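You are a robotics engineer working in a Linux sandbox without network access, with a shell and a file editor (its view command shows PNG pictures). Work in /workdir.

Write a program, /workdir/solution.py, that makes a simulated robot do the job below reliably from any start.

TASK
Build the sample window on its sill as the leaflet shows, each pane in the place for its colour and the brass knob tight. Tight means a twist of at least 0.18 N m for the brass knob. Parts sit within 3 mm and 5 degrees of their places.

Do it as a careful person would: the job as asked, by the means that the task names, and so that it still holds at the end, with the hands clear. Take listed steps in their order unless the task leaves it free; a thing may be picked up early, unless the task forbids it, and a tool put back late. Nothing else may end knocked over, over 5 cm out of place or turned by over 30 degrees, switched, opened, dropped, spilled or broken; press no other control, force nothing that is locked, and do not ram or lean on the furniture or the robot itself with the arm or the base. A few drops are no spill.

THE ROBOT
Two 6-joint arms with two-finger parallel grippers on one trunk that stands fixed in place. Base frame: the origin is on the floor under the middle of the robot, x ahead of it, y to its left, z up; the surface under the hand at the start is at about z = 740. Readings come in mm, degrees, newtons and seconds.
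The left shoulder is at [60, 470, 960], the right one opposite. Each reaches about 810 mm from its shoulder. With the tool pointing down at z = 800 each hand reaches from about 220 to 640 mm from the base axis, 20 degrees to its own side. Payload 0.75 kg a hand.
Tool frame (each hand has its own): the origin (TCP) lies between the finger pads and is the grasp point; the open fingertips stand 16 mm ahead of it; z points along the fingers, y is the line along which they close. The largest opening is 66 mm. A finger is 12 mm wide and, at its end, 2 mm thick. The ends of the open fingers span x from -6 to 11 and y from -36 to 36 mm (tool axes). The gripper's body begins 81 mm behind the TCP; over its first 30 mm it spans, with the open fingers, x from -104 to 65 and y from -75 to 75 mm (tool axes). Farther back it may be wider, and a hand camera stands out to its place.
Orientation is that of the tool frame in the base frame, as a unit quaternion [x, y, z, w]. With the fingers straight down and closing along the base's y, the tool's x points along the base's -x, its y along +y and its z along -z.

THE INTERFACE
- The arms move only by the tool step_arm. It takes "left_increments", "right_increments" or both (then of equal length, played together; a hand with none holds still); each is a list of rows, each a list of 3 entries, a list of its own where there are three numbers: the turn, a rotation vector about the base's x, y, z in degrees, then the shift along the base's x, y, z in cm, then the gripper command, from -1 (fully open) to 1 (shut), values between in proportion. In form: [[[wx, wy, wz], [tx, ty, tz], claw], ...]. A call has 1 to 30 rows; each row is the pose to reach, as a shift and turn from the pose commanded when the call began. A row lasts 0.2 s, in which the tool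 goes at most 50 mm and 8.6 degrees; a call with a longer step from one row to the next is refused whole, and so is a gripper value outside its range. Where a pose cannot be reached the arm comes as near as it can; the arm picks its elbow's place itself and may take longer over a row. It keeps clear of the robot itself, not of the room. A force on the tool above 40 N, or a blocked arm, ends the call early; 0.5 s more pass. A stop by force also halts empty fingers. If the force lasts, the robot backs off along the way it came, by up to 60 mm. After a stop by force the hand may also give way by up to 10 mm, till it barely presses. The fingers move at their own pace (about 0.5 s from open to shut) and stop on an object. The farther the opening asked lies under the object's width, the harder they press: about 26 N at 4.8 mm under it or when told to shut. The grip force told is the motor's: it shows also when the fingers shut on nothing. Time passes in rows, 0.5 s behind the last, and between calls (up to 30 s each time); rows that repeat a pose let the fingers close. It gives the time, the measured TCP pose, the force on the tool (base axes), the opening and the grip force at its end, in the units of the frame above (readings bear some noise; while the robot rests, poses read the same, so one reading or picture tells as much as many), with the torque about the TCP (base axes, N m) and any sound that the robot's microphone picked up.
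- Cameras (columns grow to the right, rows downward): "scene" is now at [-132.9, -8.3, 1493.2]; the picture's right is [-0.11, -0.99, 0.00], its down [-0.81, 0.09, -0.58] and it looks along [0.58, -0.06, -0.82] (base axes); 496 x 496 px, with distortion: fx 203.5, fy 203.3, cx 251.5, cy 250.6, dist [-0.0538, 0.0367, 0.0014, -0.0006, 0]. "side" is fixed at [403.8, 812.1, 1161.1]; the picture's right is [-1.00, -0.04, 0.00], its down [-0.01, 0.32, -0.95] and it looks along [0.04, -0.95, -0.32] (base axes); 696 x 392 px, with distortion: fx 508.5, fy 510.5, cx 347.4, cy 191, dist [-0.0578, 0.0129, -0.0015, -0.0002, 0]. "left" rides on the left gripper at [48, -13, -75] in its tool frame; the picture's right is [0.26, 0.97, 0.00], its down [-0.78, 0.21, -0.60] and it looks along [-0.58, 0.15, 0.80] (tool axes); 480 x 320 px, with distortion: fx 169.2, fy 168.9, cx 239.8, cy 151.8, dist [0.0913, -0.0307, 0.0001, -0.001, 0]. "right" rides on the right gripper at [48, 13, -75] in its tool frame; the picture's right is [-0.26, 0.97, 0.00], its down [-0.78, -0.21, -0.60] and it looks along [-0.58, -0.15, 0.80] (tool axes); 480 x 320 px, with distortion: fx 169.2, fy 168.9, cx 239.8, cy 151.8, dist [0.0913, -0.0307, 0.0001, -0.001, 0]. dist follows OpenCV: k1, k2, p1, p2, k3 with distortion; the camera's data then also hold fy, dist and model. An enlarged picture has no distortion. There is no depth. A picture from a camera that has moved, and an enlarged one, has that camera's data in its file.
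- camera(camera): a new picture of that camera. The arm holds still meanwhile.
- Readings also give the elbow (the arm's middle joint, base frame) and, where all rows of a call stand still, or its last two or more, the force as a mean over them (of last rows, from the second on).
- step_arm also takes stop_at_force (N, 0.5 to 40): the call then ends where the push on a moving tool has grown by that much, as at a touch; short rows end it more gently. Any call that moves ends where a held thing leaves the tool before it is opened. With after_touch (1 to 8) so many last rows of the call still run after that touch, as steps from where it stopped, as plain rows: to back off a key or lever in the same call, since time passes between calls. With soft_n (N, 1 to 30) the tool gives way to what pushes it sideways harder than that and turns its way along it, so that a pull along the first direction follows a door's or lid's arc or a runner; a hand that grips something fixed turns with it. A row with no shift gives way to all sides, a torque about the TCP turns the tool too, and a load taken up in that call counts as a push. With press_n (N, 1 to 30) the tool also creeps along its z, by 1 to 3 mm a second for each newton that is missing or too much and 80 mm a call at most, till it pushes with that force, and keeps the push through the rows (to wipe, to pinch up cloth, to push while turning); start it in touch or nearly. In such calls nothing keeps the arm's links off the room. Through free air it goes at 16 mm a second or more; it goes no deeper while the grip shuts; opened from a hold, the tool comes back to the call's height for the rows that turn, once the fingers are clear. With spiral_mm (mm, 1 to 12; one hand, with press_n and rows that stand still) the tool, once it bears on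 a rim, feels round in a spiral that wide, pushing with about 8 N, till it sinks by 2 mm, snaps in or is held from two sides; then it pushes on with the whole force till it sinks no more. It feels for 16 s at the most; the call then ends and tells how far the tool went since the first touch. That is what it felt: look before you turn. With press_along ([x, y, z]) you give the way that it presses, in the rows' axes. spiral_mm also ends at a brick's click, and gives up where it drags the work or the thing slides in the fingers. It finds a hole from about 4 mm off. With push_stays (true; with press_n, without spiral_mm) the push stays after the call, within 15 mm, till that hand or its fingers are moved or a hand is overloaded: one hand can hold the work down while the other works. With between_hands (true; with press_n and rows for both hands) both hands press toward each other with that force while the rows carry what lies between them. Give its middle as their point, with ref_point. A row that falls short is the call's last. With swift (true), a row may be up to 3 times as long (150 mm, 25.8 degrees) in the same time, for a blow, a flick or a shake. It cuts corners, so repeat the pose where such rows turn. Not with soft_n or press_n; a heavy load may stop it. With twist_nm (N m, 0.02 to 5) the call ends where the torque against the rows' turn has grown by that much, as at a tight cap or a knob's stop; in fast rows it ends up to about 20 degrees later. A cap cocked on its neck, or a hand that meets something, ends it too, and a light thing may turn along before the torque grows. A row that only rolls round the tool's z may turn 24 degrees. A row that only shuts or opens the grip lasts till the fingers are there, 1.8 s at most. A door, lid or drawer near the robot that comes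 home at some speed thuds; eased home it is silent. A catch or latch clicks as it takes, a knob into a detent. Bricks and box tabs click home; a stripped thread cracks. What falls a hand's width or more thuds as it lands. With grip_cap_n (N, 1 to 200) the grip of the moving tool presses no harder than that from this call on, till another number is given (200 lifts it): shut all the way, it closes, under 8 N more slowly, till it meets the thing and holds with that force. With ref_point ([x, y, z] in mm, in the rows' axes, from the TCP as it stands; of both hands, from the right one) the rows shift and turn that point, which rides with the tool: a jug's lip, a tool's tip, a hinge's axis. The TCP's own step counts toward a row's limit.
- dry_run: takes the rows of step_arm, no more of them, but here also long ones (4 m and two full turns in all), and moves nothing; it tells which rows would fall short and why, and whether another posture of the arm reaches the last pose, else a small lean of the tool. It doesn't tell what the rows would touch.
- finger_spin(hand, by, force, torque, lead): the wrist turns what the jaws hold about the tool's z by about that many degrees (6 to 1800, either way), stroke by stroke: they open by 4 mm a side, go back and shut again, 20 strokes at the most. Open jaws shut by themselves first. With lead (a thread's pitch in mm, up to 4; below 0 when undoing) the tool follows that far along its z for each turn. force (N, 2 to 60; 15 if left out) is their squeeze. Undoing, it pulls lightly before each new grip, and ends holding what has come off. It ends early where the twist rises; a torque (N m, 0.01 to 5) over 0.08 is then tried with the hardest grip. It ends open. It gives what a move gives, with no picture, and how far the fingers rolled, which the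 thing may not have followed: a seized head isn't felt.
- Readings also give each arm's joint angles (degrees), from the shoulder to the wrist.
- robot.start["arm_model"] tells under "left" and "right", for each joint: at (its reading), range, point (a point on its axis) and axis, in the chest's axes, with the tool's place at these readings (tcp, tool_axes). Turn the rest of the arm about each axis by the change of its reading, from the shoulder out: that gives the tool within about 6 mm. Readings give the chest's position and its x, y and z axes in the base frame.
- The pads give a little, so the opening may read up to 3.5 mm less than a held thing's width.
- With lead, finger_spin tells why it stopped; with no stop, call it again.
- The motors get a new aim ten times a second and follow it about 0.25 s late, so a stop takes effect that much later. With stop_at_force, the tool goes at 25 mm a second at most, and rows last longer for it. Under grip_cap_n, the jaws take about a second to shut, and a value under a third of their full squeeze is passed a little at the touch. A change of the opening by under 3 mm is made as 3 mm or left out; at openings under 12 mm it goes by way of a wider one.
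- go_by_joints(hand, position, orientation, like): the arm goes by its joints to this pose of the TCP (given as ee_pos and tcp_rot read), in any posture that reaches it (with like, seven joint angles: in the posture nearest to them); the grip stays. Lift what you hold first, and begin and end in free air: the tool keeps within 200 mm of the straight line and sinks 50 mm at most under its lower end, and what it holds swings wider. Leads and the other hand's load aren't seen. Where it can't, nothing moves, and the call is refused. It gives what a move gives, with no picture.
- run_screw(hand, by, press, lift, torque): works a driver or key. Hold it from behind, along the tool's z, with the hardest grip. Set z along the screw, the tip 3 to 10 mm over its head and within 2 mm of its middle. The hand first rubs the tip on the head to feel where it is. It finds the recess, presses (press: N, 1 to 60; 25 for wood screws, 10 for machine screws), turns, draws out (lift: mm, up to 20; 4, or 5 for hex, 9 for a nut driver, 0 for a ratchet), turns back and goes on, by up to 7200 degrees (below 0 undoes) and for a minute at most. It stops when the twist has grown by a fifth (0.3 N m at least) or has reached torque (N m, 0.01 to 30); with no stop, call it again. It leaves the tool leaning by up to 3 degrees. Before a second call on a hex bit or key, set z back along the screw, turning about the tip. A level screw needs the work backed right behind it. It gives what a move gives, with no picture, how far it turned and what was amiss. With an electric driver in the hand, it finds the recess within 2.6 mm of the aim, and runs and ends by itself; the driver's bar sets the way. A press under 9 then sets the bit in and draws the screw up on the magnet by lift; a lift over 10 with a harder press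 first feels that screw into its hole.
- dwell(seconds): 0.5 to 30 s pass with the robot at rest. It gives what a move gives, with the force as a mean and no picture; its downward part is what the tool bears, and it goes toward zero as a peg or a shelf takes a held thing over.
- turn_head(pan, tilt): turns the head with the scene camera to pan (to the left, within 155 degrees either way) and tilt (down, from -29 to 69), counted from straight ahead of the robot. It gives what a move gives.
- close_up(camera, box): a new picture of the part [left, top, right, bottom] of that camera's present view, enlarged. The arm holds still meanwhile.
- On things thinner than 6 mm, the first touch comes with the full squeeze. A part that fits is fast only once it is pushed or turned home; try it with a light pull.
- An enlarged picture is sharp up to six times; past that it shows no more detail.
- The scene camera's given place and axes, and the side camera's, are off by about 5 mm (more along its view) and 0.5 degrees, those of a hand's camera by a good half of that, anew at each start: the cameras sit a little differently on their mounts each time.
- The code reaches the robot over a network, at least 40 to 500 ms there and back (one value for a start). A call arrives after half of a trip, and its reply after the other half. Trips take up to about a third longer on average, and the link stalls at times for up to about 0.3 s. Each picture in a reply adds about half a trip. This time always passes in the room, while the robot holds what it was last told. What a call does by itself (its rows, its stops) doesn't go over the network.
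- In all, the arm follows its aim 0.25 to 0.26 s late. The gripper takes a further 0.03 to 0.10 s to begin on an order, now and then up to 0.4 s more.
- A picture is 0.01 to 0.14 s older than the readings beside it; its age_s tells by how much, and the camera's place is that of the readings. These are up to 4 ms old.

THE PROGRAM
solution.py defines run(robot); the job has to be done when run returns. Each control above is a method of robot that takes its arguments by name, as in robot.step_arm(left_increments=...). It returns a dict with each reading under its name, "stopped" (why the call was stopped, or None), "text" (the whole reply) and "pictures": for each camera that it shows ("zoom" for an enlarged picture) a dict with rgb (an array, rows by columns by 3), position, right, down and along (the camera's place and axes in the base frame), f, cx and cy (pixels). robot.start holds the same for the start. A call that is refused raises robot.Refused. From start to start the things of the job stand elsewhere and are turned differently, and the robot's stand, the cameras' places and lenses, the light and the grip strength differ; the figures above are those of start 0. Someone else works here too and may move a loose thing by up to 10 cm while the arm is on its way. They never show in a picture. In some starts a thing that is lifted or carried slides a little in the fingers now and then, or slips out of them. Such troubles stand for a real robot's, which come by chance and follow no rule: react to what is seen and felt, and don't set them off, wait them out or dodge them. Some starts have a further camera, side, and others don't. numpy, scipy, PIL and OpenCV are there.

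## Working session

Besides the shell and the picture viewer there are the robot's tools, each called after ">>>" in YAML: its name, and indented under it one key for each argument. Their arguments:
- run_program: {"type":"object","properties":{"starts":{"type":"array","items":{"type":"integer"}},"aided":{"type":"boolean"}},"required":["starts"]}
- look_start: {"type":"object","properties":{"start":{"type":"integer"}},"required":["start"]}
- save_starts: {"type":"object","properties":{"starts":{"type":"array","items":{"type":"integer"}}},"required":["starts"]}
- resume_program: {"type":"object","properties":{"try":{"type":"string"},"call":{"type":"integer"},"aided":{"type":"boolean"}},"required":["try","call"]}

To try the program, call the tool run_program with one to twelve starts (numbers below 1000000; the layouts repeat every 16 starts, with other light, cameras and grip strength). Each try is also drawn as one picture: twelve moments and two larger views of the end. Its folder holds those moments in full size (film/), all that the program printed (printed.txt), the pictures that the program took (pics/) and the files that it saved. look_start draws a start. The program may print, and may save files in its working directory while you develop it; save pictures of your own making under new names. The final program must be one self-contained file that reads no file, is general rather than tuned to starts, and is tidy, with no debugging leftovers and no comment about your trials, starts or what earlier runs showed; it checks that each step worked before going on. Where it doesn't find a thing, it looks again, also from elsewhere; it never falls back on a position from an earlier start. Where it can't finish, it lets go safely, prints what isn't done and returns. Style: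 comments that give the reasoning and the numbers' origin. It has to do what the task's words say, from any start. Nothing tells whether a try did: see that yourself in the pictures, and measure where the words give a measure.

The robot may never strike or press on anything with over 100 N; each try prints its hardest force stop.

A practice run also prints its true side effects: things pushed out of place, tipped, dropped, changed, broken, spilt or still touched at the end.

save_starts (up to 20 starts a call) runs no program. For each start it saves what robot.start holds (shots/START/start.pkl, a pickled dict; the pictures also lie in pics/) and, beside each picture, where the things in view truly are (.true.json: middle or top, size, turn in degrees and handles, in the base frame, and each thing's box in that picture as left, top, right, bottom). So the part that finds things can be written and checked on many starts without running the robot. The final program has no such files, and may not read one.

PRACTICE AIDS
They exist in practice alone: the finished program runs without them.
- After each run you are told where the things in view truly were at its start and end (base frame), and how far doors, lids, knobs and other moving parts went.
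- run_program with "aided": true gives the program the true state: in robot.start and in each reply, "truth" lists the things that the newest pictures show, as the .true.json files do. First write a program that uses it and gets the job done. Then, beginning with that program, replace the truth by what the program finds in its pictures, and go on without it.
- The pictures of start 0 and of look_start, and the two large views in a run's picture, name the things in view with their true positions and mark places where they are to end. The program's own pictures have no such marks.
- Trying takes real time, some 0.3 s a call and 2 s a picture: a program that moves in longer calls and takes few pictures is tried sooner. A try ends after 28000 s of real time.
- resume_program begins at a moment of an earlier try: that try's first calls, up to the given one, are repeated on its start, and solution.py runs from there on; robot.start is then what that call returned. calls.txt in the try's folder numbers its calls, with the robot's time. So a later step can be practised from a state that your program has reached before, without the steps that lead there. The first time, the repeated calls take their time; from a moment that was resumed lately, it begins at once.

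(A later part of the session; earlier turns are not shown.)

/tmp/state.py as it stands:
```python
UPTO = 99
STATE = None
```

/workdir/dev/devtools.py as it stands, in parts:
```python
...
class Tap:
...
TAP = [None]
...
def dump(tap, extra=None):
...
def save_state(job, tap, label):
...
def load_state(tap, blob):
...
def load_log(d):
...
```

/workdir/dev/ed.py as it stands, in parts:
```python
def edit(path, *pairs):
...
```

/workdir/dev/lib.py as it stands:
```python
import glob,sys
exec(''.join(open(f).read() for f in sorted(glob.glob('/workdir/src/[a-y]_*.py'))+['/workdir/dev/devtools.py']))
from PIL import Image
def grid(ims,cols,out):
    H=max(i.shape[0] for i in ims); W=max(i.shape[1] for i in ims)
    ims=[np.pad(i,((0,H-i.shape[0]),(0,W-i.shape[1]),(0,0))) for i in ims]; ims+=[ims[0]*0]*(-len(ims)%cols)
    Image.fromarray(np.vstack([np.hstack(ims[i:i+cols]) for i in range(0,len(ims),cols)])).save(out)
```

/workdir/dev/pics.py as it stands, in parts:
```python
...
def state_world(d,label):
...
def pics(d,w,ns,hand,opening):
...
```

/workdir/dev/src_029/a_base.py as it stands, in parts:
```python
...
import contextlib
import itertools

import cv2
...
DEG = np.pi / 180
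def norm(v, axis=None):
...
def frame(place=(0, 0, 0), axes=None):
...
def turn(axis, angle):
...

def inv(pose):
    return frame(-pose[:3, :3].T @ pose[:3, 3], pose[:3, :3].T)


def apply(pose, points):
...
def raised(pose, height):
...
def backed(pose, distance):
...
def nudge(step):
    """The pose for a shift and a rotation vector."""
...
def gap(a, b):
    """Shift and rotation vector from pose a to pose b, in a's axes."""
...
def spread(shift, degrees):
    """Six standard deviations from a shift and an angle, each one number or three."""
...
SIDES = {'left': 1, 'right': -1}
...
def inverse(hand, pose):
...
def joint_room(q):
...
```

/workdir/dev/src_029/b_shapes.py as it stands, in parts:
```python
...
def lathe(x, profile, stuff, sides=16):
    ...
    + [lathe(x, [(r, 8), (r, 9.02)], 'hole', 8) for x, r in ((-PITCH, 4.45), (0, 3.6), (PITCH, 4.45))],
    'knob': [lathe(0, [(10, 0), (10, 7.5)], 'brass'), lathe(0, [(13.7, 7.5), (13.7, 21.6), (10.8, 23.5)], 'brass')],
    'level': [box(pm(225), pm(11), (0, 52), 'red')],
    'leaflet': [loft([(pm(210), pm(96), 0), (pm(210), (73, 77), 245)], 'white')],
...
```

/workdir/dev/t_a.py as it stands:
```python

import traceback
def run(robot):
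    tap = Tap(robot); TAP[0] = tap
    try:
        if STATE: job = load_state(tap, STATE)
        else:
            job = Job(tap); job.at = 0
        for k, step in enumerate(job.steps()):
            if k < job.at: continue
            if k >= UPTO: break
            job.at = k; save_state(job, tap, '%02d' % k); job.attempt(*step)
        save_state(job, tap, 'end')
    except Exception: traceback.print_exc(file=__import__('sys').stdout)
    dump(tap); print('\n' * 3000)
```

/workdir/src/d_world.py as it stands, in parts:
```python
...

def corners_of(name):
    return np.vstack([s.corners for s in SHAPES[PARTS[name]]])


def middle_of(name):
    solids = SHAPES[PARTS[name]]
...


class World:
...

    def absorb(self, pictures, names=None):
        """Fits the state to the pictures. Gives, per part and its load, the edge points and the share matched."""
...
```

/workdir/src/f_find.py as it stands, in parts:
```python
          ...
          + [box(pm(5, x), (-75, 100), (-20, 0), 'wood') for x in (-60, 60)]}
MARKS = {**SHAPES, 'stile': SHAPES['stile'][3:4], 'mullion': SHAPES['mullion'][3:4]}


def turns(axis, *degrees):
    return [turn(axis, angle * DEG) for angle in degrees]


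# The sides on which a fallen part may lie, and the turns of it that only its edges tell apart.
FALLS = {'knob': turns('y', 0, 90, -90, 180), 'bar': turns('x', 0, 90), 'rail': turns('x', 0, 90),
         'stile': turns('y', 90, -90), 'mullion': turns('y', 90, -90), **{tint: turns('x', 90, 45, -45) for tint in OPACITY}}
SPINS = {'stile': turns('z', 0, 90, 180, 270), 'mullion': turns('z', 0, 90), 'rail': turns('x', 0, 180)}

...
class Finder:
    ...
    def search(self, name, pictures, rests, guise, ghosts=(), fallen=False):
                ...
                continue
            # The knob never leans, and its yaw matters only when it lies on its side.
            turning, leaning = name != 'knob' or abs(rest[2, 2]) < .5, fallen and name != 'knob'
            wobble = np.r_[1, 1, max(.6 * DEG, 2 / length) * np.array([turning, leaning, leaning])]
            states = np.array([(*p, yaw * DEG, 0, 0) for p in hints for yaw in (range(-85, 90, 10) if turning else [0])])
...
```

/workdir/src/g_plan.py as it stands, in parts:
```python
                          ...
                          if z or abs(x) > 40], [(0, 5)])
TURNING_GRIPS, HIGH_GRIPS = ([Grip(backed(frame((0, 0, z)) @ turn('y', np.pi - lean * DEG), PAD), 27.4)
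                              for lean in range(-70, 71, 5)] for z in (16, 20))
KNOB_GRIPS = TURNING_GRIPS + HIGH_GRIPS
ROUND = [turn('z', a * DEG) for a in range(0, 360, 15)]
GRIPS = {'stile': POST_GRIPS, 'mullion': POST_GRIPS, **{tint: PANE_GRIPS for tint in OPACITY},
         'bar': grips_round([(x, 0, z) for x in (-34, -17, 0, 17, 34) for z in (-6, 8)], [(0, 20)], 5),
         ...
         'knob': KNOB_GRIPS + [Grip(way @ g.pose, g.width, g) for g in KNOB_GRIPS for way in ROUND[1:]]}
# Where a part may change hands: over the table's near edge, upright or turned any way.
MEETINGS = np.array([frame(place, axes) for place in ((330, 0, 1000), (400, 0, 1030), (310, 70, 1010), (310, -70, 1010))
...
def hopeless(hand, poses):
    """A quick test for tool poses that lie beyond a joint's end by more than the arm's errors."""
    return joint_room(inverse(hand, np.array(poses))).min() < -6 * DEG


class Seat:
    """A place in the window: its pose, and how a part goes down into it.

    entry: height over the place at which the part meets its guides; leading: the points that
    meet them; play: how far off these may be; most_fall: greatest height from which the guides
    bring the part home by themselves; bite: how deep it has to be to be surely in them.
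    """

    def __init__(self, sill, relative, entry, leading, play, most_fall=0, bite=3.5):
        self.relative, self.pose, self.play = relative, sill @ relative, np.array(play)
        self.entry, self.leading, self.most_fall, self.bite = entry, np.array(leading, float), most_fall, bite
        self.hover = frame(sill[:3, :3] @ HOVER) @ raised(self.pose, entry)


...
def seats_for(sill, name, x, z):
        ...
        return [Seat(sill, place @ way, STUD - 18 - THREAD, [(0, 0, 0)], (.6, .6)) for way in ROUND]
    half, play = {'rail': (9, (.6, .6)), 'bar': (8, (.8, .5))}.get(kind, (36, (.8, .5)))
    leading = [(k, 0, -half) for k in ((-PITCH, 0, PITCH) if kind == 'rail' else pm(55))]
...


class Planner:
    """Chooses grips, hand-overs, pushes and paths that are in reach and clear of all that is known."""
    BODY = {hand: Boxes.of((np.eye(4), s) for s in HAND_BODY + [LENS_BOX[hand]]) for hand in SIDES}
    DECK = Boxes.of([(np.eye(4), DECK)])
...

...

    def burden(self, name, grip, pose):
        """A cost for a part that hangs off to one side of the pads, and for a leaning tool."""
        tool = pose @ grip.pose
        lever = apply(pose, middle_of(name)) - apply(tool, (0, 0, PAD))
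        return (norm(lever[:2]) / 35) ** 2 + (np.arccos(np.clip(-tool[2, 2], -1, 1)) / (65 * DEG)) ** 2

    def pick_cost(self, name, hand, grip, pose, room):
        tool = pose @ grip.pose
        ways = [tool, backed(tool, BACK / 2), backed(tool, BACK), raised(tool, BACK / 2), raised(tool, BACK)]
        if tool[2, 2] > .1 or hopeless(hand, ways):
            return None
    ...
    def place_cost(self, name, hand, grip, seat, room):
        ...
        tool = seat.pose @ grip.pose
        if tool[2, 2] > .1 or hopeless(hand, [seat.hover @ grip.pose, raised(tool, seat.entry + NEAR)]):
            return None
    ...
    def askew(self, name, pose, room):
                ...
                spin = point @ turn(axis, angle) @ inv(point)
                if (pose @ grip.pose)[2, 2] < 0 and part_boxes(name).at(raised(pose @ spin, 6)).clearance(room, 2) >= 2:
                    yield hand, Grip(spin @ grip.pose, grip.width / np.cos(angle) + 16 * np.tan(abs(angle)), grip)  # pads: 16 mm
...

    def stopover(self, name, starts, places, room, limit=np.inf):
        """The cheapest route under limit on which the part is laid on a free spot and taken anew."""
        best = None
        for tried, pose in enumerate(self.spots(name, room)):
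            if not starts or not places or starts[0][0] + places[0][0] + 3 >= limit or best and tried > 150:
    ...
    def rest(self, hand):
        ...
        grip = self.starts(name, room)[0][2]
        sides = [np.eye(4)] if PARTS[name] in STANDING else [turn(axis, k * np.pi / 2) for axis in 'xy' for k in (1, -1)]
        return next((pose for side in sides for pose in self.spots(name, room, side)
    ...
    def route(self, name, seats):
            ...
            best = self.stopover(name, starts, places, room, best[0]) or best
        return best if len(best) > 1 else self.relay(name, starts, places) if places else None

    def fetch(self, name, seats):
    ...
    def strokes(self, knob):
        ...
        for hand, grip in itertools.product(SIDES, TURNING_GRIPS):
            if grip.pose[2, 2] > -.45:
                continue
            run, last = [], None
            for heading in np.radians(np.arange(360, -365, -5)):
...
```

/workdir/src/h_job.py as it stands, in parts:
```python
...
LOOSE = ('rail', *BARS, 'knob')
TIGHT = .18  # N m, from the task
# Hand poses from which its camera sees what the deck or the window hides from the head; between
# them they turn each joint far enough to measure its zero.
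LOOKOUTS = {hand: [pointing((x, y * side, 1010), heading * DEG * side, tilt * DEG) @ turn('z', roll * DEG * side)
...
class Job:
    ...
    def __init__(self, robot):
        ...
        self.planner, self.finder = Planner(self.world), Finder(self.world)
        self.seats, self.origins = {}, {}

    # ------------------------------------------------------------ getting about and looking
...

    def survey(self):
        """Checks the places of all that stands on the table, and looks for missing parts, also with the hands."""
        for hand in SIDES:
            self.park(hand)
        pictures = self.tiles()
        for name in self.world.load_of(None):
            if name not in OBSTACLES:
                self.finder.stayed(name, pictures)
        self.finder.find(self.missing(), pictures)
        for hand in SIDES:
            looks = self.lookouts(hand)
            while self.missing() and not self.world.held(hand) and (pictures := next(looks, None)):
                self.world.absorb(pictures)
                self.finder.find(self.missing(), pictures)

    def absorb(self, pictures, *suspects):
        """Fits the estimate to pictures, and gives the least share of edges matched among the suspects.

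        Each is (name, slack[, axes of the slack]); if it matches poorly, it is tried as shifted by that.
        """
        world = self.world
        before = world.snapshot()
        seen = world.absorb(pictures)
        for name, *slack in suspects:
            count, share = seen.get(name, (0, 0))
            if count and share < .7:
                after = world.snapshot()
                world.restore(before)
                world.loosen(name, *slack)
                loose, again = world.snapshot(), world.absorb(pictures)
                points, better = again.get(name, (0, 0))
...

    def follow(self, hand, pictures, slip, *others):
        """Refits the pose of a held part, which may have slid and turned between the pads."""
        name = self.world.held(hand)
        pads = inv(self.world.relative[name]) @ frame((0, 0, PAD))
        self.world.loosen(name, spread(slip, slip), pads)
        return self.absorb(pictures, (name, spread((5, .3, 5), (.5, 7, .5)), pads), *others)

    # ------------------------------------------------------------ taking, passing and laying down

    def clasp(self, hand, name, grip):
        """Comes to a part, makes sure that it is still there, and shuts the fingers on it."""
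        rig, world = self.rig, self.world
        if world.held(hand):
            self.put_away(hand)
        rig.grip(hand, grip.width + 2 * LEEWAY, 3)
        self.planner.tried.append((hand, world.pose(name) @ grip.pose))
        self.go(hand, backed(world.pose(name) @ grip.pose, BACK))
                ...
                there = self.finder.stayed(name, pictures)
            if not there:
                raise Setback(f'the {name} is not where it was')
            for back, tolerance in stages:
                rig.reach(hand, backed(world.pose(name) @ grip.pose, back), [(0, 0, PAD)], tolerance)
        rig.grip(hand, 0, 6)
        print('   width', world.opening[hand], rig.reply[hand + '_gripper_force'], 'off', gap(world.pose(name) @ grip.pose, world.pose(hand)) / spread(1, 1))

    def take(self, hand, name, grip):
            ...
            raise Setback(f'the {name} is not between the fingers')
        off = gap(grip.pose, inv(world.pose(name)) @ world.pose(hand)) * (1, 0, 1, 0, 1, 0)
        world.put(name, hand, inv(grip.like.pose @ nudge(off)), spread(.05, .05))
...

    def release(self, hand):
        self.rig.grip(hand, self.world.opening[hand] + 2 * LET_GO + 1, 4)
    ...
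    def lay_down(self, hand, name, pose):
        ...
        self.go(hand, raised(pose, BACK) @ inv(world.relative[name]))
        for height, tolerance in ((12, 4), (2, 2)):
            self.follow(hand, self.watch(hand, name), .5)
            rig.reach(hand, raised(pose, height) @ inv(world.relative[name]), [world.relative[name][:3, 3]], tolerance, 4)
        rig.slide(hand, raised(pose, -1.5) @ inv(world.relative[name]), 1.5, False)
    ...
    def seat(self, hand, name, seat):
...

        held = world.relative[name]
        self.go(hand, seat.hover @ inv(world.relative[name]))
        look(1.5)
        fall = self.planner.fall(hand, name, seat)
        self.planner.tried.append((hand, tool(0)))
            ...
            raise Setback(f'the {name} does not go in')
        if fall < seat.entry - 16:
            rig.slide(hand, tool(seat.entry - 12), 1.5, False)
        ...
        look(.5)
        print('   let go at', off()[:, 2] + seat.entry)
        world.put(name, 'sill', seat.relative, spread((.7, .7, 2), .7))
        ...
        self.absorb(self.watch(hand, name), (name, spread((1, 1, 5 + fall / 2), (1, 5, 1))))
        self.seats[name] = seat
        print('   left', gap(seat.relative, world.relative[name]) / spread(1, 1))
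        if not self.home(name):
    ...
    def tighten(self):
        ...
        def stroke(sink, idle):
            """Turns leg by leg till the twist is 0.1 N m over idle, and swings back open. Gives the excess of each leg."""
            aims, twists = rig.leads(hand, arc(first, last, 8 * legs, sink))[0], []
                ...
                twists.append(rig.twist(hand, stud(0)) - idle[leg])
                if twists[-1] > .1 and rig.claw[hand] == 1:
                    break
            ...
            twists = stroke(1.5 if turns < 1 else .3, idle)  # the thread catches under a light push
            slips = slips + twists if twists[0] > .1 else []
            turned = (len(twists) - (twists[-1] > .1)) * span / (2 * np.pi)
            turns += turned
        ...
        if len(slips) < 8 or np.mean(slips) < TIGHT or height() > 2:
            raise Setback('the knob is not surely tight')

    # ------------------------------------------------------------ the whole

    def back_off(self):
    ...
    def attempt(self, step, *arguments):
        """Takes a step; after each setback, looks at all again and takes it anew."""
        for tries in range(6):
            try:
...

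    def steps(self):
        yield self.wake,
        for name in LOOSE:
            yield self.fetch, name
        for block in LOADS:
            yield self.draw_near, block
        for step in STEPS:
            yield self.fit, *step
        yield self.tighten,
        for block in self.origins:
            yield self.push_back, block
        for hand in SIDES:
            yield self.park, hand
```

View /tmp/a.png

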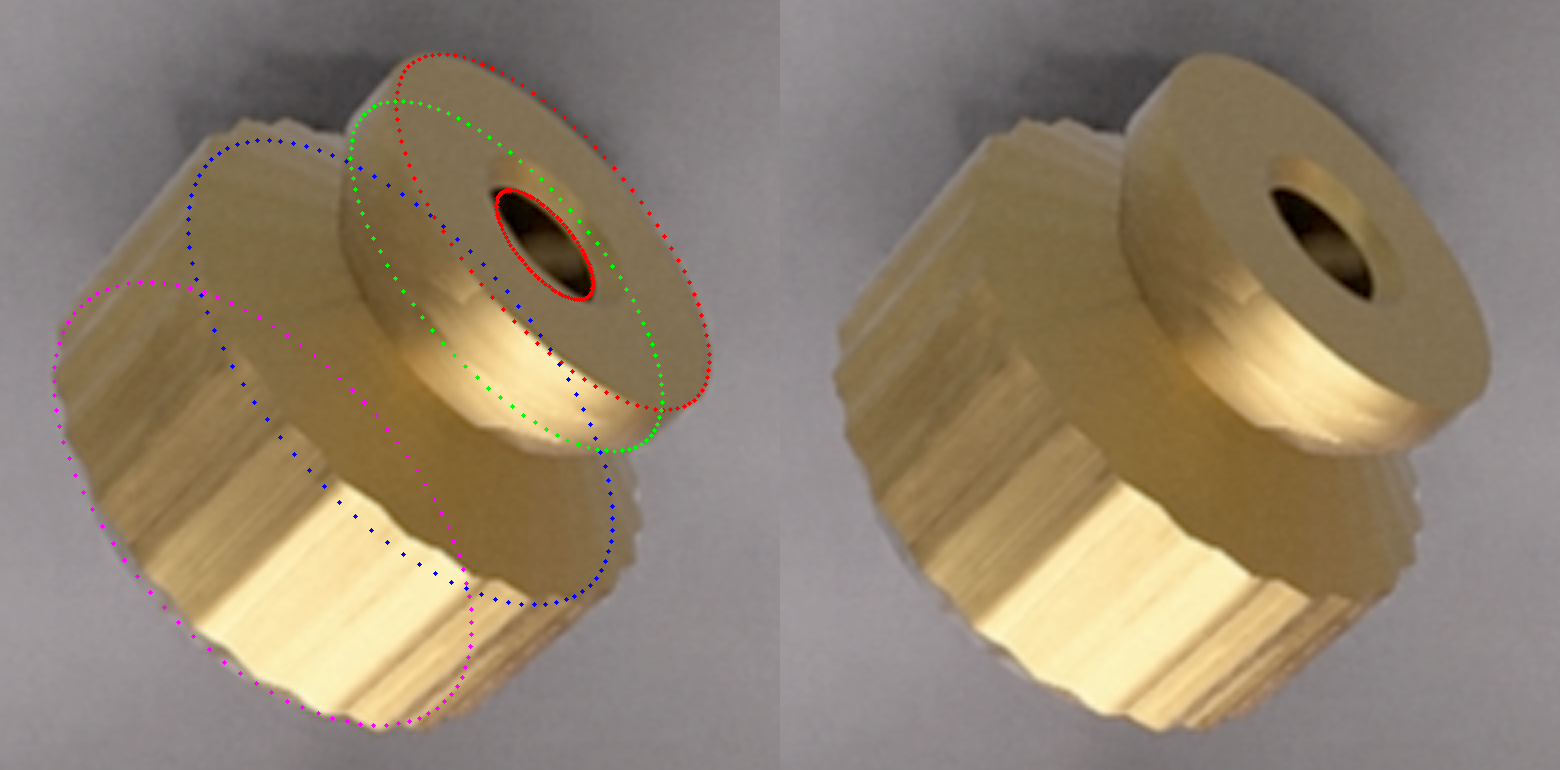

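```bash
cd /workdir; cat > /tmp/t4.py <<'P'
exec(open('/workdir/dev/pics.py').read())
def shape(a):
    return [lathe(0,[(a[0],0),(a[0],a[1]),(a[0]-1.2,a[1]+1.2)],'brass'), lathe(0,[(7,a[2]),(a[7],a[3]),(a[7],a[4]),(a[5],a[6])],'brass'), lathe(0,[(3.3,-.02),(3.3,1)],'dark',8)]
old=SHAPES['knob']; a=[10,3.4,6,9.2,21.6,10.8,23.5,13.7]; SHAPES['knob']=shape(a)
d='runs/029_start58'; w=state_world(d,'17'); cases=[]
for ns in (788,789,790),(793,794,795):
    ps=pics(d,w,ns,'right',43.4); w.unsure.add('knob'); Finder(w).stayed('knob',ps); cases.append((copy.deepcopy(w),ps))
for st in 36,37,38,40,41:
    L=load_log('runs/027_start%d'%st); ls=[(i,l) for i,l in enumerate(L['looks'][:-1]) if l['out'].get('knob',(0,))[0]>80]
    for i,l in ls[0:12:4]:
        w=world_of(L['looks'][i+1])
        if 'knob' in w.carrier and L['looks'][i+1]['before']['carrier']==l['before']['carrier']: w=world_of(l); w.absorb(l['pictures']); cases.append((w,l['pictures']))
    del L,ls
def score(sh):
    SHAPES['knob']=sh; out=[]
    for w,ps in cases:
        s=w.snapshot(); w.loosen('knob',spread(.5,.7)); out.append(w.absorb(ps,['knob'])['knob'][1]); w.restore(s)
    return np.array(out)
print(len(cases),'old',score(old)); best=score(shape(a)); print('new',best)
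f=lambda s:s.mean()+.3*s[:2].mean()
for step in .6,.3:
    for k in range(len(a)):
        for sg in 1,-1:
            while True:
                b=list(a); b[k]+=sg*step; s=score(shape(b))
                if f(s)>f(best)+.002: a,best=b,s
                else: break
    print(np.array(a),best,flush=True)
P
python3 /tmp/t4.py | grep -v search
```

```text
   reconsider knob -0.6(128 0.30) -0.3(168 0.33) 0.0(137 0.35) -0.0(121 0.35) -0.2(141 0.33)
   reconsider knob -0.3(122 0.32) 0.1(125 0.36) -0.4(122 0.31) -0.2(124 0.33) -0.9(164 0.28)
15 old [0.34 0.35 0.64 0.44 0.45 0.52 0.57 0.43 0.59 0.48 0.45 0.61 0.52 0.49 0.6 ]
new [0.38 0.35 0.67 0.48 0.48 0.56 0.61 0.46 0.6  0.5  0.45 0.49 0.59 0.52 0.51]
[ 9.4  4.   6.   9.2 21.6 10.8 23.5 13.7] [0.36 0.33 0.67 0.49 0.5  0.61 0.62 0.47 0.62 0.49 0.49 0.51 0.58 0.51 0.57]
[ 9.4  4.   6.   9.2 21.6 10.8 23.5 13.7] [0.36 0.33 0.67 0.49 0.5  0.61 0.62 0.47 0.62 0.49 0.49 0.51 0.58 0.51 0.57]
```

```bash
cd /workdir; cat > /tmp/e2.py <<'P'
exec(open('dev/ed.py').read())
edit('f_find.py',
("""FALLS = {'knob': turns('y', 0, 90, -90, 180), 'bar': turns('x', 0, 90), 'rail': turns('x', 0, 90),
""","""FALLS = {'knob': turns('y', 0, 180) + [way @ turn('y', np.pi / 2) for way in ROUND],
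         'bar': turns('x', 0, 90), 'rail': turns('x', 0, 90),
"""),
(("def turns(axis","# The sides on"),""),
("""            # The knob never leans, and its yaw matters only when it lies on its side.
            turning, leaning = name != 'knob' or abs(rest[2, 2]) < .5, fallen and name != 'knob'
""","""            turning, leaning = name != 'knob', fallen and name != 'knob'  # its colours show only a blob
"""),
("""SHAPES['mullion'][3:4]}


""","""SHAPES['mullion'][3:4]}
"""))
edit('a_base.py',("def inv(pose):","""def turns(axis, *degrees):
    return [turn(axis, angle * DEG) for angle in degrees]


ROUND = turns('z', *range(0, 360, 15))


def inv(pose):"""))
edit('g_plan.py',("ROUND = [turn('z', a * DEG) for a in range(0, 360, 15)]\n",""))
P
python3 /tmp/e2.py; python3 /tmp/t4.py | grep -v search
```

```text
   reconsider knob -0.6(128 0.30) -0.4(164 0.32) -0.1(142 0.34) 0.4(139 0.38) 0.0(103 0.35) -0.3(152 0.33) -0.9(178 0.29) -0.9(191 0.29) 2.0(185 0.50) 0.6(162 0.40) 2.0(184 0.49) 0.5(167 0.39) -0.9(199 0.29) -0.2(181 0.34) -1.1(211 0.28) 0.5(177 0.39) 0.5(165 0.39) -0.5(168 0.31) -0.0(186 0.35) 0.2(177 0.37) 0.9(179 0.42) -1.5(202 0.25) -0.2(175 0.34)
   reconsider knob 1.6(178 0.47) 0.1(135 0.36) -0.5(149 0.31) -0.1(139 0.34) -0.5(185 0.31) -0.3(125 0.32) -0.4(166 0.32) -0.6(187 0.31) -0.7(205 0.30) -0.2(153 0.34) 1.3(169 0.45) 1.8(176 0.48) 0.4(115 0.39) -0.3(200 0.33) 0.4(168 0.38) -0.7(183 0.30) 0.1(184 0.35) -0.4(176 0.32) -0.4(168 0.32) -0.3(163 0.33) 0.4(179 0.38) -0.2(170 0.33) -0.9(189 0.28)
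15 old [0.47 0.43 0.64 0.44 0.45 0.52 0.57 0.43 0.59 0.48 0.45 0.61 0.52 0.49 0.6 ]
new [0.51 0.5  0.67 0.48 0.48 0.56 0.61 0.46 0.6  0.5  0.45 0.49 0.59 0.52 0.51]
[ 9.4  4.   6.   9.2 20.4 10.8 23.5 13.7] [0.48 0.45 0.68 0.57 0.54 0.62 0.67 0.54 0.61 0.58 0.48 0.55 0.58 0.58 0.65]
[ 9.7  3.7  6.   9.2 20.4 10.5 23.2 14. ] [0.54 0.54 0.68 0.58 0.5  0.63 0.67 0.49 0.63 0.59 0.47 0.54 0.61 0.56 0.65]
```

```bash
cd /workdir; cat > /tmp/e3.py <<'P'
exec(open('dev/ed.py').read())
edit('b_shapes.py',
("""    'knob': [lathe(0, [(10, 0), (10, 7.5)], 'brass'), lathe(0, [(13.7, 7.5), (13.7, 21.6), (10.8, 23.5)], 'brass')],
""","""    'knob': [lathe(0, [(9.8, 0), (9.8, 3.7), (8.6, 4.9)], 'brass'), lathe(0, [(3.3, -.02), (3.3, 1)], 'dark', 8),
             lathe(0, [(7, 6), (13.9, 9.2), (13.9, 20.4), (10.5, 23.2)], 'brass')],
"""))
edit('g_plan.py',
(("TURNING_GRIPS, HIGH_GRIPS =","# Where a part may change hands"),'''KNOB_GRIPS = [Grip(backed(frame((0, 0, z)) @ turn('y', np.pi - lean * DEG), PAD), 27.4)
              for z in (16, 20) for lean in range(-180, 180, 5)]
TURNING_GRIPS = [g for g in KNOB_GRIPS[:72] if g.pose[2, 2] < -.45]


def side_grips(xs, width):
    """Grips across the height of a bar or rail, for when it has fallen on its side."""
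    return [Grip(turn('x', np.pi / 2) @ g.pose, width) for g in grips_round([(x, 0, z) for x in xs for z in pm(4)], [(0, width)], 15)]


GRIPS = {'stile': POST_GRIPS, 'mullion': POST_GRIPS, **{tint: PANE_GRIPS for tint in OPACITY},
         'bar': grips_round([(x, 0, z) for x in (-34, -17, 0, 17, 34) for z in (-6, 8)], [(0, 20)], 5) + side_grips((-34, 0, 34), 16),
         'rail': grips_round([(x, 0, z) for x in range(-100, 101, 20) for z in pm(4)], [(0, 28)]) + side_grips((-60, 0, 60), 18),
         'knob': KNOB_GRIPS + [Grip(way @ g.pose, g.width, g) for g in KNOB_GRIPS for way in ROUND[1:]]}
'''),
("""    return joint_room(inverse(hand, np.array(poses))).min() < -6 * DEG
""","""    return joint_room(inverse(hand, np.array(poses))).min() < -6 * DEG


def awkward(tool):
    \"\"\"Whether the fingers point upward, or one of them is under the other.\"\"\"
    return tool[2, 2] > .1 or abs(tool[2, 1]) > .8
"""),
("        if tool[2, 2] > .1 or hopeless(hand, ways):","        if awkward(tool) or hopeless(hand, ways):"),
("        if tool[2, 2] > .1 or hopeless(hand, [seat.hover","        if awkward(tool) or hopeless(hand, [seat.hover"),
(("    def burden(","    def pick_cost"),'''    def burden(self, name, grip, pose):
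        """A cost for a part that hangs off to one side of the pads, a leaning tool and a shallow hold."""
        tool = pose @ grip.pose
        lever = apply(pose, middle_of(name)) - apply(tool, (0, 0, PAD))
        depth = apply(pose, corners_of(name))[:, 2].max() - apply(tool, (0, 0, TIP))[2]
        lean = np.arccos(np.clip(-tool[2, 2], -1, 1))
        return (norm(lever[:2]) / 35) ** 2 + (lean / (65 * DEG)) ** 2 + max(0, 35 - depth) / 70

'''),
("""                if (pose @ grip.pose)[2, 2] < 0 and part_boxes""","""                if not awkward(pose @ grip.pose) and part_boxes"""),
("""    def stopover(self, name, starts, places, room, limit=np.inf):""","""    def stopover(self, name, starts, places, room, limit=np.inf, side=np.eye(4)):"""),
("enumerate(self.spots(name, room)):","enumerate(self.spots(name, room, side)):"),
("""        return best if len(best) > 1 else self.relay(name, starts, places) if places else None
""","""        if name == 'knob' and len(best) == 1:  # from upside down it is righted by way of its side
            return next(filter(None, (self.stopover(name, starts, places, room, side=s) for s in turns('y', 90, -90))), None)
        return best if len(best) > 1 else self.relay(name, starts, places) if places else None
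"""),
("""            if grip.pose[2, 2] > -.45:
                continue
""",""),
("[turn(axis, k * np.pi / 2) for axis in 'xy' for k in (1, -1)]","turns('x', 90, -90) + turns('y', 90, -90)"),
("""    bring the part home by themselves; bite: how deep it has to be to be surely in them.
""","""    bring the part home by themselves; bite: how deep it has to be to be surely in them;
    stops: heights on the way down at which it is checked.
"""),
("""    def __init__(self, sill, relative, entry, leading, play, most_fall=0, bite=3.5):""",
"""    def __init__(self, sill, relative, entry, leading, play, most_fall=0, bite=3.5, stops=()):"""),
("""        self.hover = frame(sill[:3, :3] @ HOVER) @ raised(self.pose, entry)
""","""        self.hover, self.stops = frame(sill[:3, :3] @ HOVER) @ raised(self.pose, entry), (entry - 12, *stops)
"""),
(("    half, play = {'rail'","\n\nclass Planner"),'''    if kind == 'rail':  # it meets the stud first, and the stiles' dowels 16 mm lower
        return [Seat(sill, p, STUD, [(k, 0, -9) for k in (-PITCH, 0, PITCH)], (.6, .6), stops=[DOWEL - 7]) for p in both]
    # A bar may be let go once its tongues are in the grooves; a pane has to be in by over half.
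    half, guided, bite = (8, 8, 6) if kind == 'bar' else (36, 40, 3.5)
    entry = POST - z + half
    return [Seat(sill, p, entry, [(k, 0, -half) for k in pm(55)], (.8, .5), entry - guided, bite) for p in both]
'''),
)
edit('d_world.py',("def corners_of(name):","@functools.cache\ndef corners_of(name):"),("def middle_of(name):","@functools.cache\ndef middle_of(name):"))
edit('a_base.py',("import itertools\n","import functools\nimport itertools\n"))
edit('h_job.py',
("""        self.seats, self.origins = {}, {}
""","""        self.seats, self.origins = {}, {}  # of the parts put in, and of the blocks that were drawn near
        self.hunches = {}                  # per part: (carrier, pose on it) where it may be if it gets lost
        self.tight = False
"""),
(("    def survey(self):","    def absorb(self"),'''    def survey(self):
        """Checks the places of all that stands on the table, and looks for missing parts, also with the hands."""
        near = self.rig.shots(*[(hand,) for hand in SIDES])
        for hand in SIDES:
            self.park(hand)
        pictures = self.tiles()
        for name in self.world.load_of(None):
            if name not in OBSTACLES:
                self.finder.stayed(name, pictures)
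        for name in self.missing():
            self.retrace(name, near)
        self.finder.recover(self.missing(), pictures + near)
        for hand in SIDES:
            looks = self.lookouts(hand)
            while self.missing() and not self.world.held(hand) and (more := next(looks, None)):
                self.world.absorb(more)
                self.finder.recover(self.missing(), pictures + more)

    def retrace(self, name, pictures):
        """Looks whether a lost part is in the slot that it came from, or in the seat that it was going to."""
        world, hunches = self.world, self.hunches.pop(name, [])
        views = [('scene', apply(world.pose(carrier) @ pose, corners_of(name)), 20) for carrier, pose in hunches]
        pictures = pictures + self.rig.shots(*views)
        count, share = self.finder.reconsider(name, pictures, [(*hunch, spread((7, .7, 4), (1, 7, 1))) for hunch in hunches])
        if count > 20 and share > .45:
            world.absorb(pictures)
        elif hunches:
            world.forget(name)

'''),
(("    def follow(self","    # ------------------------------------------------------------ taking"),'''    def follow(self, hand, pictures, slip, *others):
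        """Refits the pose of a held part, which may have slid and turned between the pads.

        After a lift or a carry (slip of 1 or more) it is also tried well lower, and a stile the other way round.
        """
        world, name = self.world, self.world.held(hand)
        held, slack = world.relative[name], spread((5, .3, 5), (.5, 7, .5))
        pads = inv(held) @ frame((0, 0, PAD))
        world.loosen(name, spread(slip, slip), pads)
        if slip >= 1:
            down = -world.pose(hand)[2, :3] * (1, 0, 1)
            poses = [frame(depth * down) @ held for depth in (5, 15, 25, 35)] + [held @ turn('z', np.pi)] * (name in STILES)
            self.finder.reconsider(name, pictures, [(hand, pose, slack, inv(pose) @ frame((0, 0, PAD))) for pose in poses])
        return self.absorb(pictures, (name, slack, inv(world.relative[name]) @ frame((0, 0, PAD))), *others)

'''),
("""            if not there:
                raise Setback(f'the {name} is not where it was')
""","""            if not there:
                if carrier not in (None, *SIDES) and len(self.planner.tried) > 2:
                    self.hunches[name] = [(carrier, world.relative[name])]
                    world.forget(name)
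                raise Setback(f'the {name} is not where it was')
"""),
(("        off = gap(grip.pose, inv(world.pose(name))","    def release("),'''        if giver not in SIDES:
            self.hunches[name] = [(giver, world.relative[name])] if giver else []
        off = gap(grip.pose, inv(world.pose(name)) @ world.pose(hand)) * (1, 0, 1, 0, 1, 0)
        tool = grip.like.pose @ nudge(off)
        slack = spread((1.2, .3, 1.2), (.3, 1.8, .3)) if grip.width == grip.like.width else spread((4, .6, 2.5), 3)
        world.put(name, hand, inv(tool), slack, tool @ frame((0, 0, PAD)))
        if giver in SIDES:
            self.release(giver)
            self.park(giver)
        else:
            self.withdraw(hand)
        self.follow(hand, self.watch(hand, name), 1)
        if giver not in SIDES and norm(gap(tool, inv(world.relative[name]))[:3]) > 6:
            self.withdraw(hand)  # it has slid, and may still be in its slot

'''),
("""        for height, tolerance in ((12, 4), (2, 2)):
            self.follow(hand, self.watch(hand, name), .5)
""","""        for height, tolerance, slip in ((12, 4, 1), (2, 2, .5)):
            self.follow(hand, self.watch(hand, name), slip)
"""),
("""        held = world.relative[name]
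        self.go(hand, seat.hover @ inv(world.relative[name]))
        look(1.5)
""","""        def sink(height, step):
            \"\"\"Lowers the part in its guides; where it catches, lifts it a little and lines it up anew.\"\"\"
            for _ in range(6):
                rig.slide(hand, tool(height), step, False)
                look(.5)
                reached = off()[:, 2].max() + seat.entry
                if reached < height + 4.5:  # the soft arm alone stops up to 3.5 mm short
                    return
                print('   CAUGHT', reached)
                for _ in range(2):
                    rig.slide(hand, tool(reached + 4), 3, False)
                    look(.5)
            raise Setback(f'the {name} sticks in its guides')

        held = world.relative[name]
        self.go(hand, seat.hover @ inv(held))
        look(1.5)
        if norm(gap(held, world.relative[name])[3:]) > 20 * DEG:
            raise Setback(f'the {name} lies otherwise in the fingers')
        self.seats[name] = seat
        self.hunches.setdefault(name, []).append(('sill', seat.relative))
"""),
(("        if fall < seat.entry - 16:","        print('   let go at'"),"""        for height in seat.stops:
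            if height > fall + 4:
                sink(height, 1.5)
        sink(fall - 1, 3)
"""),
("""        self.seats[name] = seat
        print('   left'""","""        print('   left'"""),
("twist is 0.1 N m over idle","twist is SLIPPING over idle"),
("if twists[-1] > .1 and","if twists[-1] > SLIPPING and"),
("if twists[0] > .1 else","if twists[0] > SLIPPING else"),
("(twists[-1] > .1))","(twists[-1] > SLIPPING))"),
("TIGHT = .18  # N m, from the task\n","TIGHT = .18     # N m, from the task\nSLIPPING = .13  # a knob that runs freely reads up to 0.1 N m, pads that slip on it 0.2 or more\n"),
("""            raise Setback('the knob is not surely tight')
""","""            raise Setback('the knob is not surely tight')
        self.seats['knob'].relative = raised(self.seats['knob'].relative, -THREAD)
        self.tight = True
"""),
("        for tries in range(6):","        for tries in range(8):"),
(("    def steps(self):",None),'''    def steps(self):
        """(needed, step, its arguments); the job goes on after a step that only makes it easier."""
        yield True, self.wake
        for name in LOOSE:
            yield False, self.fetch, name
        for block in LOADS:
            yield False, self.draw_near, block
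        for step in STEPS:
            yield True, self.fit, *step
        yield True, self.tighten

    def clear_up(self):
        """Lays down what is still held, puts the blocks back and takes the hands away."""
        steps = [(self.put_away, hand) for hand in SIDES] + [(self.push_back, block) for block in self.origins]
        for step in [(self.back_off,)] * (not self.tight) + steps + [(self.park, hand) for hand in SIDES]:
            with contextlib.suppress(Setback):
                self.attempt(*step)

    def undone(self):
        """Takes a last look at the window, and lists what is not as it should be."""
        world, names = self.world, sorted({name for names, _, _ in STEPS for name in names})
        seen = {}
        if 'sill' in world.carrier:
            for name in world.load_of('sill'):
                world.loosen(name, spread(.7, .7))
            views = [('scene', apply(world.pose('sill'), [(x, 0, 0), (x, 0, RAIL_TOP + 25)]), 20) for x in (-85, 0, 85)]
            seen = world.absorb(self.rig.shots(*views))
        faults = [f'the {n} is not in its place' for n in names if not self.home(n) or seen.get(n, (0, 0))[1] < SEEN]
        return faults + ['the knob is not tight'] * (not self.tight)
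'''),
("""        name = self.world.held(hand)
        pose = self.planner.rest(hand)
""","""        name = self.world.held(hand)
        if name is None:
            return
        pose = self.planner.rest(hand)
"""),
("""        if world.held(hand):
            self.put_away(hand)
""","""        self.put_away(hand)
"""),
)
open('/workdir/src/z_run.py','w').write('''

def run(robot):
    job = Job(robot)
    for needed, *step in job.steps():
        try:
            job.attempt(*step)
        except Setback as setback:
            if needed:
                print(f'Stopped, because {setback}.')
                break
    job.clear_up()
    faults = job.undone()
    print(f'Not done: {"; ".join(faults)}.' if faults else 'The window is built and the knob is tight.')
''')
open('/workdir/dev/t_a.py','w').write('''
import traceback
def run(robot):
    tap = Tap(robot); TAP[0] = tap
    try:
        if STATE: job = load_state(tap, STATE)
        else:
            job = Job(tap); job.at = 0
        if 'prepare' in globals(): prepare(job)
        for k, (needed, *step) in enumerate(job.steps()):
            if k < job.at: continue
            if k >= UPTO: break
            job.at = k; save_state(job, tap, '%02d' % k)
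            try: job.attempt(*step)
            except Setback as e:
                print('GAVE UP', e)
                if needed: break
        save_state(job, tap, 'end')
        if UPTO > 18: job.clear_up(); print('UNDONE', job.undone())
    except Exception: traceback.print_exc(file=__import__('sys').stdout)
    dump(tap); print('\\n' * 3000)
''')
P
python3 /tmp/e3.py; dev/mk.sh dev/t_a.py 99; cat dev/plantest.py | head -40
```

```text
2395 solution.py
exec(open('/workdir/dev/lib.py').read()); exec(open('/workdir/dev/layouts.py').read())
def nominal():
    w=World()
    w.mount={'left':frame((48.3,-12.8,-74.9),Rotation.from_rotvec([-31.1565,-24.0002,72.4496],degrees=True).as_matrix()),'right':frame((48.3,12.8,-74.9),Rotation.from_rotvec([-25.6783,-33.39,100.8111],degrees=True).as_matrix())}
    for h in SIDES: w.joints[h]=inverse(h,PARKED[h]); w.opening[h]=66
    return w
def desc(hand,g,pose):
    T=pose@g.pose; c=apply(g.pose,(0,0,PAD))
    return '%s w%d at(%d,%d) tilt %d az %d cam%s'%(hand[0].upper(),g.width,round(c[0]),round(c[2]),round(np.degrees(np.arccos(np.clip(-T[2,2],-1,1)))),round(np.degrees(np.arctan2(T[1,2],T[0,2]))),'up' if T[2,0]>.05 else 'dn' if T[2,0]<-.05 else '')
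if __name__=='__main__':
  usable={}
  for k in map(int,sys.argv[1:]):
    w=nominal(); from_layout(w,k); P=Planner(w); P.usable=usable; print('layout',k,LAY[k][0]); done=set(); back=None
    for name in (*BARS,'rail','knob'):
        t=time.time(); r=P.fetch(name,[s for ns,x,z in STEPS if name in ns for s in seats_for(w.pose('sill'),name,x,z)])
        if r: print('  fetch %s %.1fs'%(name,time.time()-t),desc(r[1],r[2],w.pose(name)),w.pose(name)[:2,3],'->',r[3][1][:2,3]); w.put(name,None,r[3][1],spread(1,1))
    for block in ('post block','pane block'):
        t=time.time(); r=P.pull(block)
        if r:
            print('  pull %.1fs'%(time.time()-t),block,r[0],desc(r[1],r[2],w.pose(r[0])),r[3],round(norm(r[3]))); w.relative[block]=frame(r[3])@w.pose(block); back=(block,-r[3])
    for names,x,z in STEPS:
        t=time.time(); rs={n:P.route(n,seats_for(w.pose('sill'),n,x,z)) for n in names if n not in done}
        name=min(rs,key=lambda n:rs[n][0] if rs[n] else 1e9); done.add(name); seats=seats_for(w.pose('sill'),name,x,z); out=''; r=rs[name]; c0=r and r[0]
        for it in range(4):
            if it: r=P.route(name,seats)
            if r is None: out+=' NO ROUTE (%d picks)'%(len(P.starts(name,P.room(name)))); break
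            _,hand,g,act=r
            if w.carrier[name] not in SIDES: out+=' pick '+desc(hand,g,w.pose(name))
            if act[0]=='seat':
                gg=g.like; q=inverse(hand,raised(act[1].pose@gg.pose,act[1].entry))/DEG
                out+=' | seat '+desc(hand,gg,act[1].pose)+' fall %d q3 %d q5 %d'%(act[2],q[2],q[4]); break
            if act[0]=='pass': out+=' | pass(up %.1f)'%act[1][2,2]; w.put(name,OTHER[hand],inv(act[2].pose),spread(1,1)); w.opening[OTHER[hand]]=act[2].width-1
            if act[0]=='rest': out+=' | rest %s'%act[1][:2,3]; w.put(name,None,act[1],spread(1,1))
        w.put(name,"sill",seats[0].relative,spread(1,1)); w.opening={h:66 for h in SIDES}
        print('  %-10s %4.1fs c%.1f'%(name,time.time()-t,c0 or 0),out,flush=True)
    if back: r=P.push(*back); print('  push back',r and desc(r[0],Grip(np.eye(4),0),r[1]))
    s=P.strokes(w.pose('knob')[:3,3]); print('  strokes',desc(s[0],s[1],np.eye(4)),round((s[2]-s[3])/DEG))
```

```bash
cd /workdir; (python3 dev/plantest.py 8 10 > /tmp/plan.txt 2>&1 &); cat > /tmp/t5.py <<'P'
exec(open('/workdir/dev/pics.py').read())
import io,contextlib
rng=np.random.default_rng(0); rows=[]
for st in 36,38,40:
    L=load_log('runs/027_start%d'%st); count={}; last=None
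    for i,l in enumerate(L['looks'][:-1]):
        for hand in SIDES:
            w=world_of(l); name=w.held(hand)
            if not name or l['call']==last or not any(p['camera']==hand for p in l['pictures']): continue
            count[name,hand]=count.get((name,hand),0)+1; last=l['call']
            if count[name,hand]>2: continue
            out=[]
            for d in 0,rng.uniform(6,30),'flip':
                if d=='flip' and name not in STILES: continue
                w=world_of(l); true=w.relative[name]; down=-w.pose(hand)[2,:3]*(1,0,1)
                w.relative[name]=true@turn('z',np.pi) if d=='flip' else frame(-d*down)@true
                J=Job.__new__(Job); J.world=w; J.finder=Finder(w); buf=io.StringIO()
                with contextlib.redirect_stdout(buf): sh=J.follow(hand,l['pictures'],1)
                g=gap(inv(true),inv(w.relative[name])); bad=norm(g[:3])>3.5 or norm(g[3:])>4*DEG
                out.append('%s:%s'%(d if d=='flip' else '%.0f'%d,'BAD %.0fmm %.0fdeg '%(norm(g[:3]),norm(g[3:])/DEG)+buf.getvalue().split('\n')[0][14:] if bad else 'ok'))
                if name in STILES and d==0: out.append(' '.join(np.array(buf.getvalue().split('\n')[0].split('stile ')[1].split(') '))[[0,5]]))
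            print(st,i,name,' | '.join(out),flush=True)
P
timeout 570 python3 /tmp/t5.py > /tmp/t5.txt 2>&1; grep -c . /tmp/t5.txt; grep "BAD\|stile\|Error" /tmp/t5.txt | cut -c1-260; cat /tmp/plan.txt
```

```text
62
36 36 mullion 0:ok | 7:BAD 7mm 1deg mullion 2.0(420 0.44) 1.6(398 0.43) 1.6(405 0.43) -0.6(344 0.32) -0.7(326 0.31)
36 38 mullion 0:BAD 4mm 1deg mullion 8.7(479 0.71) 7.5(438 0.71) 7.1(383 0.71) 4.3(409 0.56) 4.3(436 0.56) | 6:BAD 4mm 1deg mullion 5.7(479 0.59) 7.5(443 0.71) 6.3(484 0.64) 4.8(435 0.58) 4.2(417 0.55)
36 113 near stile 0:ok | 6.7(264 0.73 4.8(301 0.62) | 26:ok | flip:ok
36 114 near stile 0:ok | 10.8(382 0.85 9.1(296 0.88) | 28:ok | flip:BAD 2mm 180deg near stile 10.0(296 0.88) 9.0(295 0.88) 9.0(295 0.87) 5.0(313 0.63) 3.9(322 0.57) 9.9(383 0.85)
36 125 far stile 0:ok | 8.8(784 0.63 1.6(1826 0.39) | 21:BAD 11mm 1deg far stile 7.5(731 0.60) 4.6(770 0.52) 3.5(767 0.48) 8.1(811 0.64) 8.3(832 0.64) 0.9(1482 0.37) | flip:BAD 3mm 5deg far stile 1.4(1779 0.38) 1.3(1910 0.38) -2.1(940 0.28) -1.6(449 0.27) -0.7
36 127 far stile 0:ok | 10.2(683 0.70 1.6(1767 0.39) | 24:BAD 23mm 2deg far stile 9.4(688 0.67) 7.1(640 0.63) 8.4(686 0.67) 9.4(685 0.71) 9.3(689 0.71) 0.6(1361 0.37) | flip:ok
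38 26 knob 0:ok | 28:BAD 4mm 8deg knob -0.2(83 0.33) 0.8(83 0.44) 1.1(76 0.47) 2.5(116 0.58) 2.8(113 0.62)
38 44 near stile 0:ok | 9.1(239 0.88 4.4(373 0.58) | 27:ok | flip:ok
38 45 near stile 0:ok | 6.2(348 0.65 5.1(362 0.62) | 7:ok | flip:BAD 1mm 180deg near stile 5.6(359 0.62) 5.0(353 0.62) 5.2(361 0.62) 1.9(379 0.45) 1.8(375 0.44) 5.5(348 0.64)
38 56 far stile 0:ok | 9.7(277 0.88 6.9(239 0.80) | 24:ok | flip:ok
38 57 far stile 0:ok | 8.2(190 0.89 5.5(241 0.70) | 10:ok | flip:ok
40 26 knob 0:ok | 13:BAD 3mm 8deg knob 0.3(134 0.37) 1.2(133 0.45) 1.3(128 0.46) 0.7(121 0.41) -2.5(130 0.13)
40 45 mullion 0:ok | 15:BAD 14mm 1deg mullion 10.7(540 0.77) 9.1(404 0.80) 9.3(415 0.81) 4.3(129 0.73) -0.4(216 0.32)
40 63 far stile 0:BAD 7mm 180deg far stile 5.1(263 0.64) 3.0(256 0.54) 0.5(270 0.38) 1.4(258 0.44) 1.8(258 0.46) 5.3(242 0.69) | 5.1(263 0.64 5.3(242 0.69) | 20:ok | flip:BAD 7mm 180deg far stile 5.8(241 0.69) 3.7(231 0.59) 1.0(239 0.41) 2.0(226 0.49) 1.6(224 
40 65 far stile 0:ok | 9.5(299 0.85 8.6(298 0.85) | 14:ok | flip:BAD 7mm 180deg far stile 9.5(298 0.85) 8.7(290 0.86) 8.8(294 0.86) 4.2(275 0.60) 4.0(264 0.60) 8.6(297 0.85)
40 89 near stile 0:ok | 12.6(1069 0.70 5.6(562 0.59) | 20:BAD 19mm 1deg near stile 16.5(2222 0.67) 16.0(2447 0.67) 11.4(1062 0.70) 11.5(1075 0.70) 7.1(461 0.68) 6.5(1003 0.56) | flip:ok
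40 91 near stile 0:ok | 12.1(1027 0.69 6.7(485 0.65) | 14:BAD 14mm 1deg near stile 17.3(2274 0.68) 11.1(1051 0.69) 11.0(1026 0.69) 6.9(442 0.68) 5.2(463 0.59) 7.1(903 0.59) | flip:ok
40 95 near stile 0:ok | 9.2(236 0.89 7.1(228 0.82) | 15:ok | flip:ok
40 96 near stile 0:ok | 11.6(446 0.85 8.6(394 0.78) | 27:ok | flip:ok
40 196 blue 0:ok | 12:BAD 4mm 1deg blue 3.9(183 0.61) 3.4(174 0.61) 2.2(168 0.52) 2.1(168 0.52) 2.4(177 0.53)
layout 8 (575, -60)
  fetch knob 13.1s R w27 at(0,16) tilt 35 az 30 camdn [ 677. -183.] -> [ 420. -300.]
  pull 10.8s pane block bronze R w5 at(0,28) tilt 0 az -97 cam [-29.78   3.66  -0.  ] 30
  mullion     5.5s c4.5  pick L w26 at(0,132) tilt 30 az -14 camup | pass(up 1.0) | seat R w26 at(0,60) tilt 50 az 0 camup fall 0 q3 63 q5 44
  far stile   4.0s c2.4  pick L w26 at(0,85) tilt 30 az -14 camdn | seat L w26 at(0,85) tilt 30 az 0 camdn fall 0 q3 40 q5 64
  near stile  6.2s c3.3  pick L w26 at(0,35) tilt 60 az -14 camup | pass(up 0.9) | seat R w26 at(0,132) tilt 20 az 0 camup fall 0 q3 60 q5 65
  bronze      3.5s c8.1  pick R w5 at(0,28) tilt 40 az 83 camup | seat R w5 at(0,28) tilt 40 az 90 camup fall 81 q3 40 q5 78
  frosted     1.9s c14.4  pick R w5 at(0,28) tilt 70 az 83 camdn | seat R w5 at(0,28) tilt 70 az 90 camdn fall 101 q3 35 q5 62
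  second bar  7.4s c12.9  pick R w20 at(34,8) tilt 50 az 78 camdn | seat R w20 at(34,8) tilt 50 az 90 camdn fall 72 q3 32 q5 68
  first bar   5.8s c6.7  pick R w20 at(0,8) tilt 30 az 87 camup | seat R w20 at(0,8) tilt 30 az 90 camup fall 44 q3 37 q5 79
  green       1.9s c2.7  pick R w5 at(0,28) tilt 40 az 83 camup | seat R w5 at(0,28) tilt 40 az 90 camup fall 0 q3 40 q5 78
  blue        2.7s c9.8  pick R w5 at(21,28) tilt 20 az 83 camup | pass(up 0.9) | seat L w5 at(-21,28) tilt 60 az -90 camup fall 28 q3 34 q5 66
  rail        5.8s c5.3  pick R w28 at(20,4) tilt 40 az 86 camup | seat R w28 at(20,4) tilt 40 az 90 camup fall 0 q3 30 q5 77
  knob       13.4s c2.2  pick R w27 at(0,16) tilt 35 az 120 camdn | seat R w27 at(0,16) tilt 35 az 45 camdn fall 0 q3 52 q5 52
  push back R w0 at(0,8) tilt 5 az -7 camdn
  strokes R w27 at(0,16) tilt 50 az 0 camdn 100
layout 10 (425, -10)
  fetch knob 33.0s R w27 at(0,16) tilt 30 az 45 camdn [544. -69.] -> [ 300. -260.]
  mullion     8.3s c0.7  pick L w24 at(0,132) tilt 20 az 113 camup | seat L w24 at(0,132) tilt 20 az -90 camup fall 0 q3 50 q5 71
  far stile   7.4s c0.1  pick L w26 at(0,132) tilt 10 az 23 camup | seat L w26 at(0,132) tilt 10 az 0 camup fall 0 q3 75 q5 70
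  near stile  6.0s c2.9  pick L w26 at(0,60) tilt 60 az -157 camup | pass(up 0.9) | seat R w26 at(0,132) tilt 10 az 0 camdn fall 0 q3 80 q5 68
  bronze      6.3s c2.5  pick R w5 at(0,28) tilt 10 az 97 camup | seat R w5 at(0,28) tilt 10 az 90 camup fall 23 q3 55 q5 84
  frosted    14.6s c7.0  pick R w5 at(42,28) tilt 60 az 97 camdn | pass(up 0.7) | seat L w5 at(0,28) tilt 10 az -90 camup fall 23 q3 48 q5 87
  first bar  42.8s c1.8  pick L w20 at(0,8) tilt 10 az -51 camup | seat L w20 at(0,8) tilt 10 az -90 camup fall 2 q3 57 q5 78
  second bar 19.6s c1.5  pick R w20 at(0,8) tilt 10 az 178 camup | seat R w20 at(0,8) tilt 10 az 90 camup fall 2 q3 63 q5 75
  green       7.7s c1.0  pick R w5 at(0,28) tilt 10 az 97 camup | seat R w5 at(0,28) tilt 10 az 90 camup fall 0 q3 55 q5 84
  blue        6.8s c2.4  pick R w5 at(0,28) tilt 30 az 97 camup | seat R w5 at(0,28) tilt 30 az 90 camup fall 0 q3 37 q5 74
  rail       12.1s c1.8  pick R w28 at(0,4) tilt 20 az 94 camup | seat R w28 at(0,4) tilt 20 az 90 camup fall 0 q3 51 q5 75
  knob       19.2s c1.3  pick R w27 at(0,16) tilt 20 az -60 camdn | seat R w27 at(0,16) tilt 20 az 45 camdn fall 0 q3 59 q5 66
  strokes R w27 at(0,16) tilt 45 az 0 camdn 150
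```

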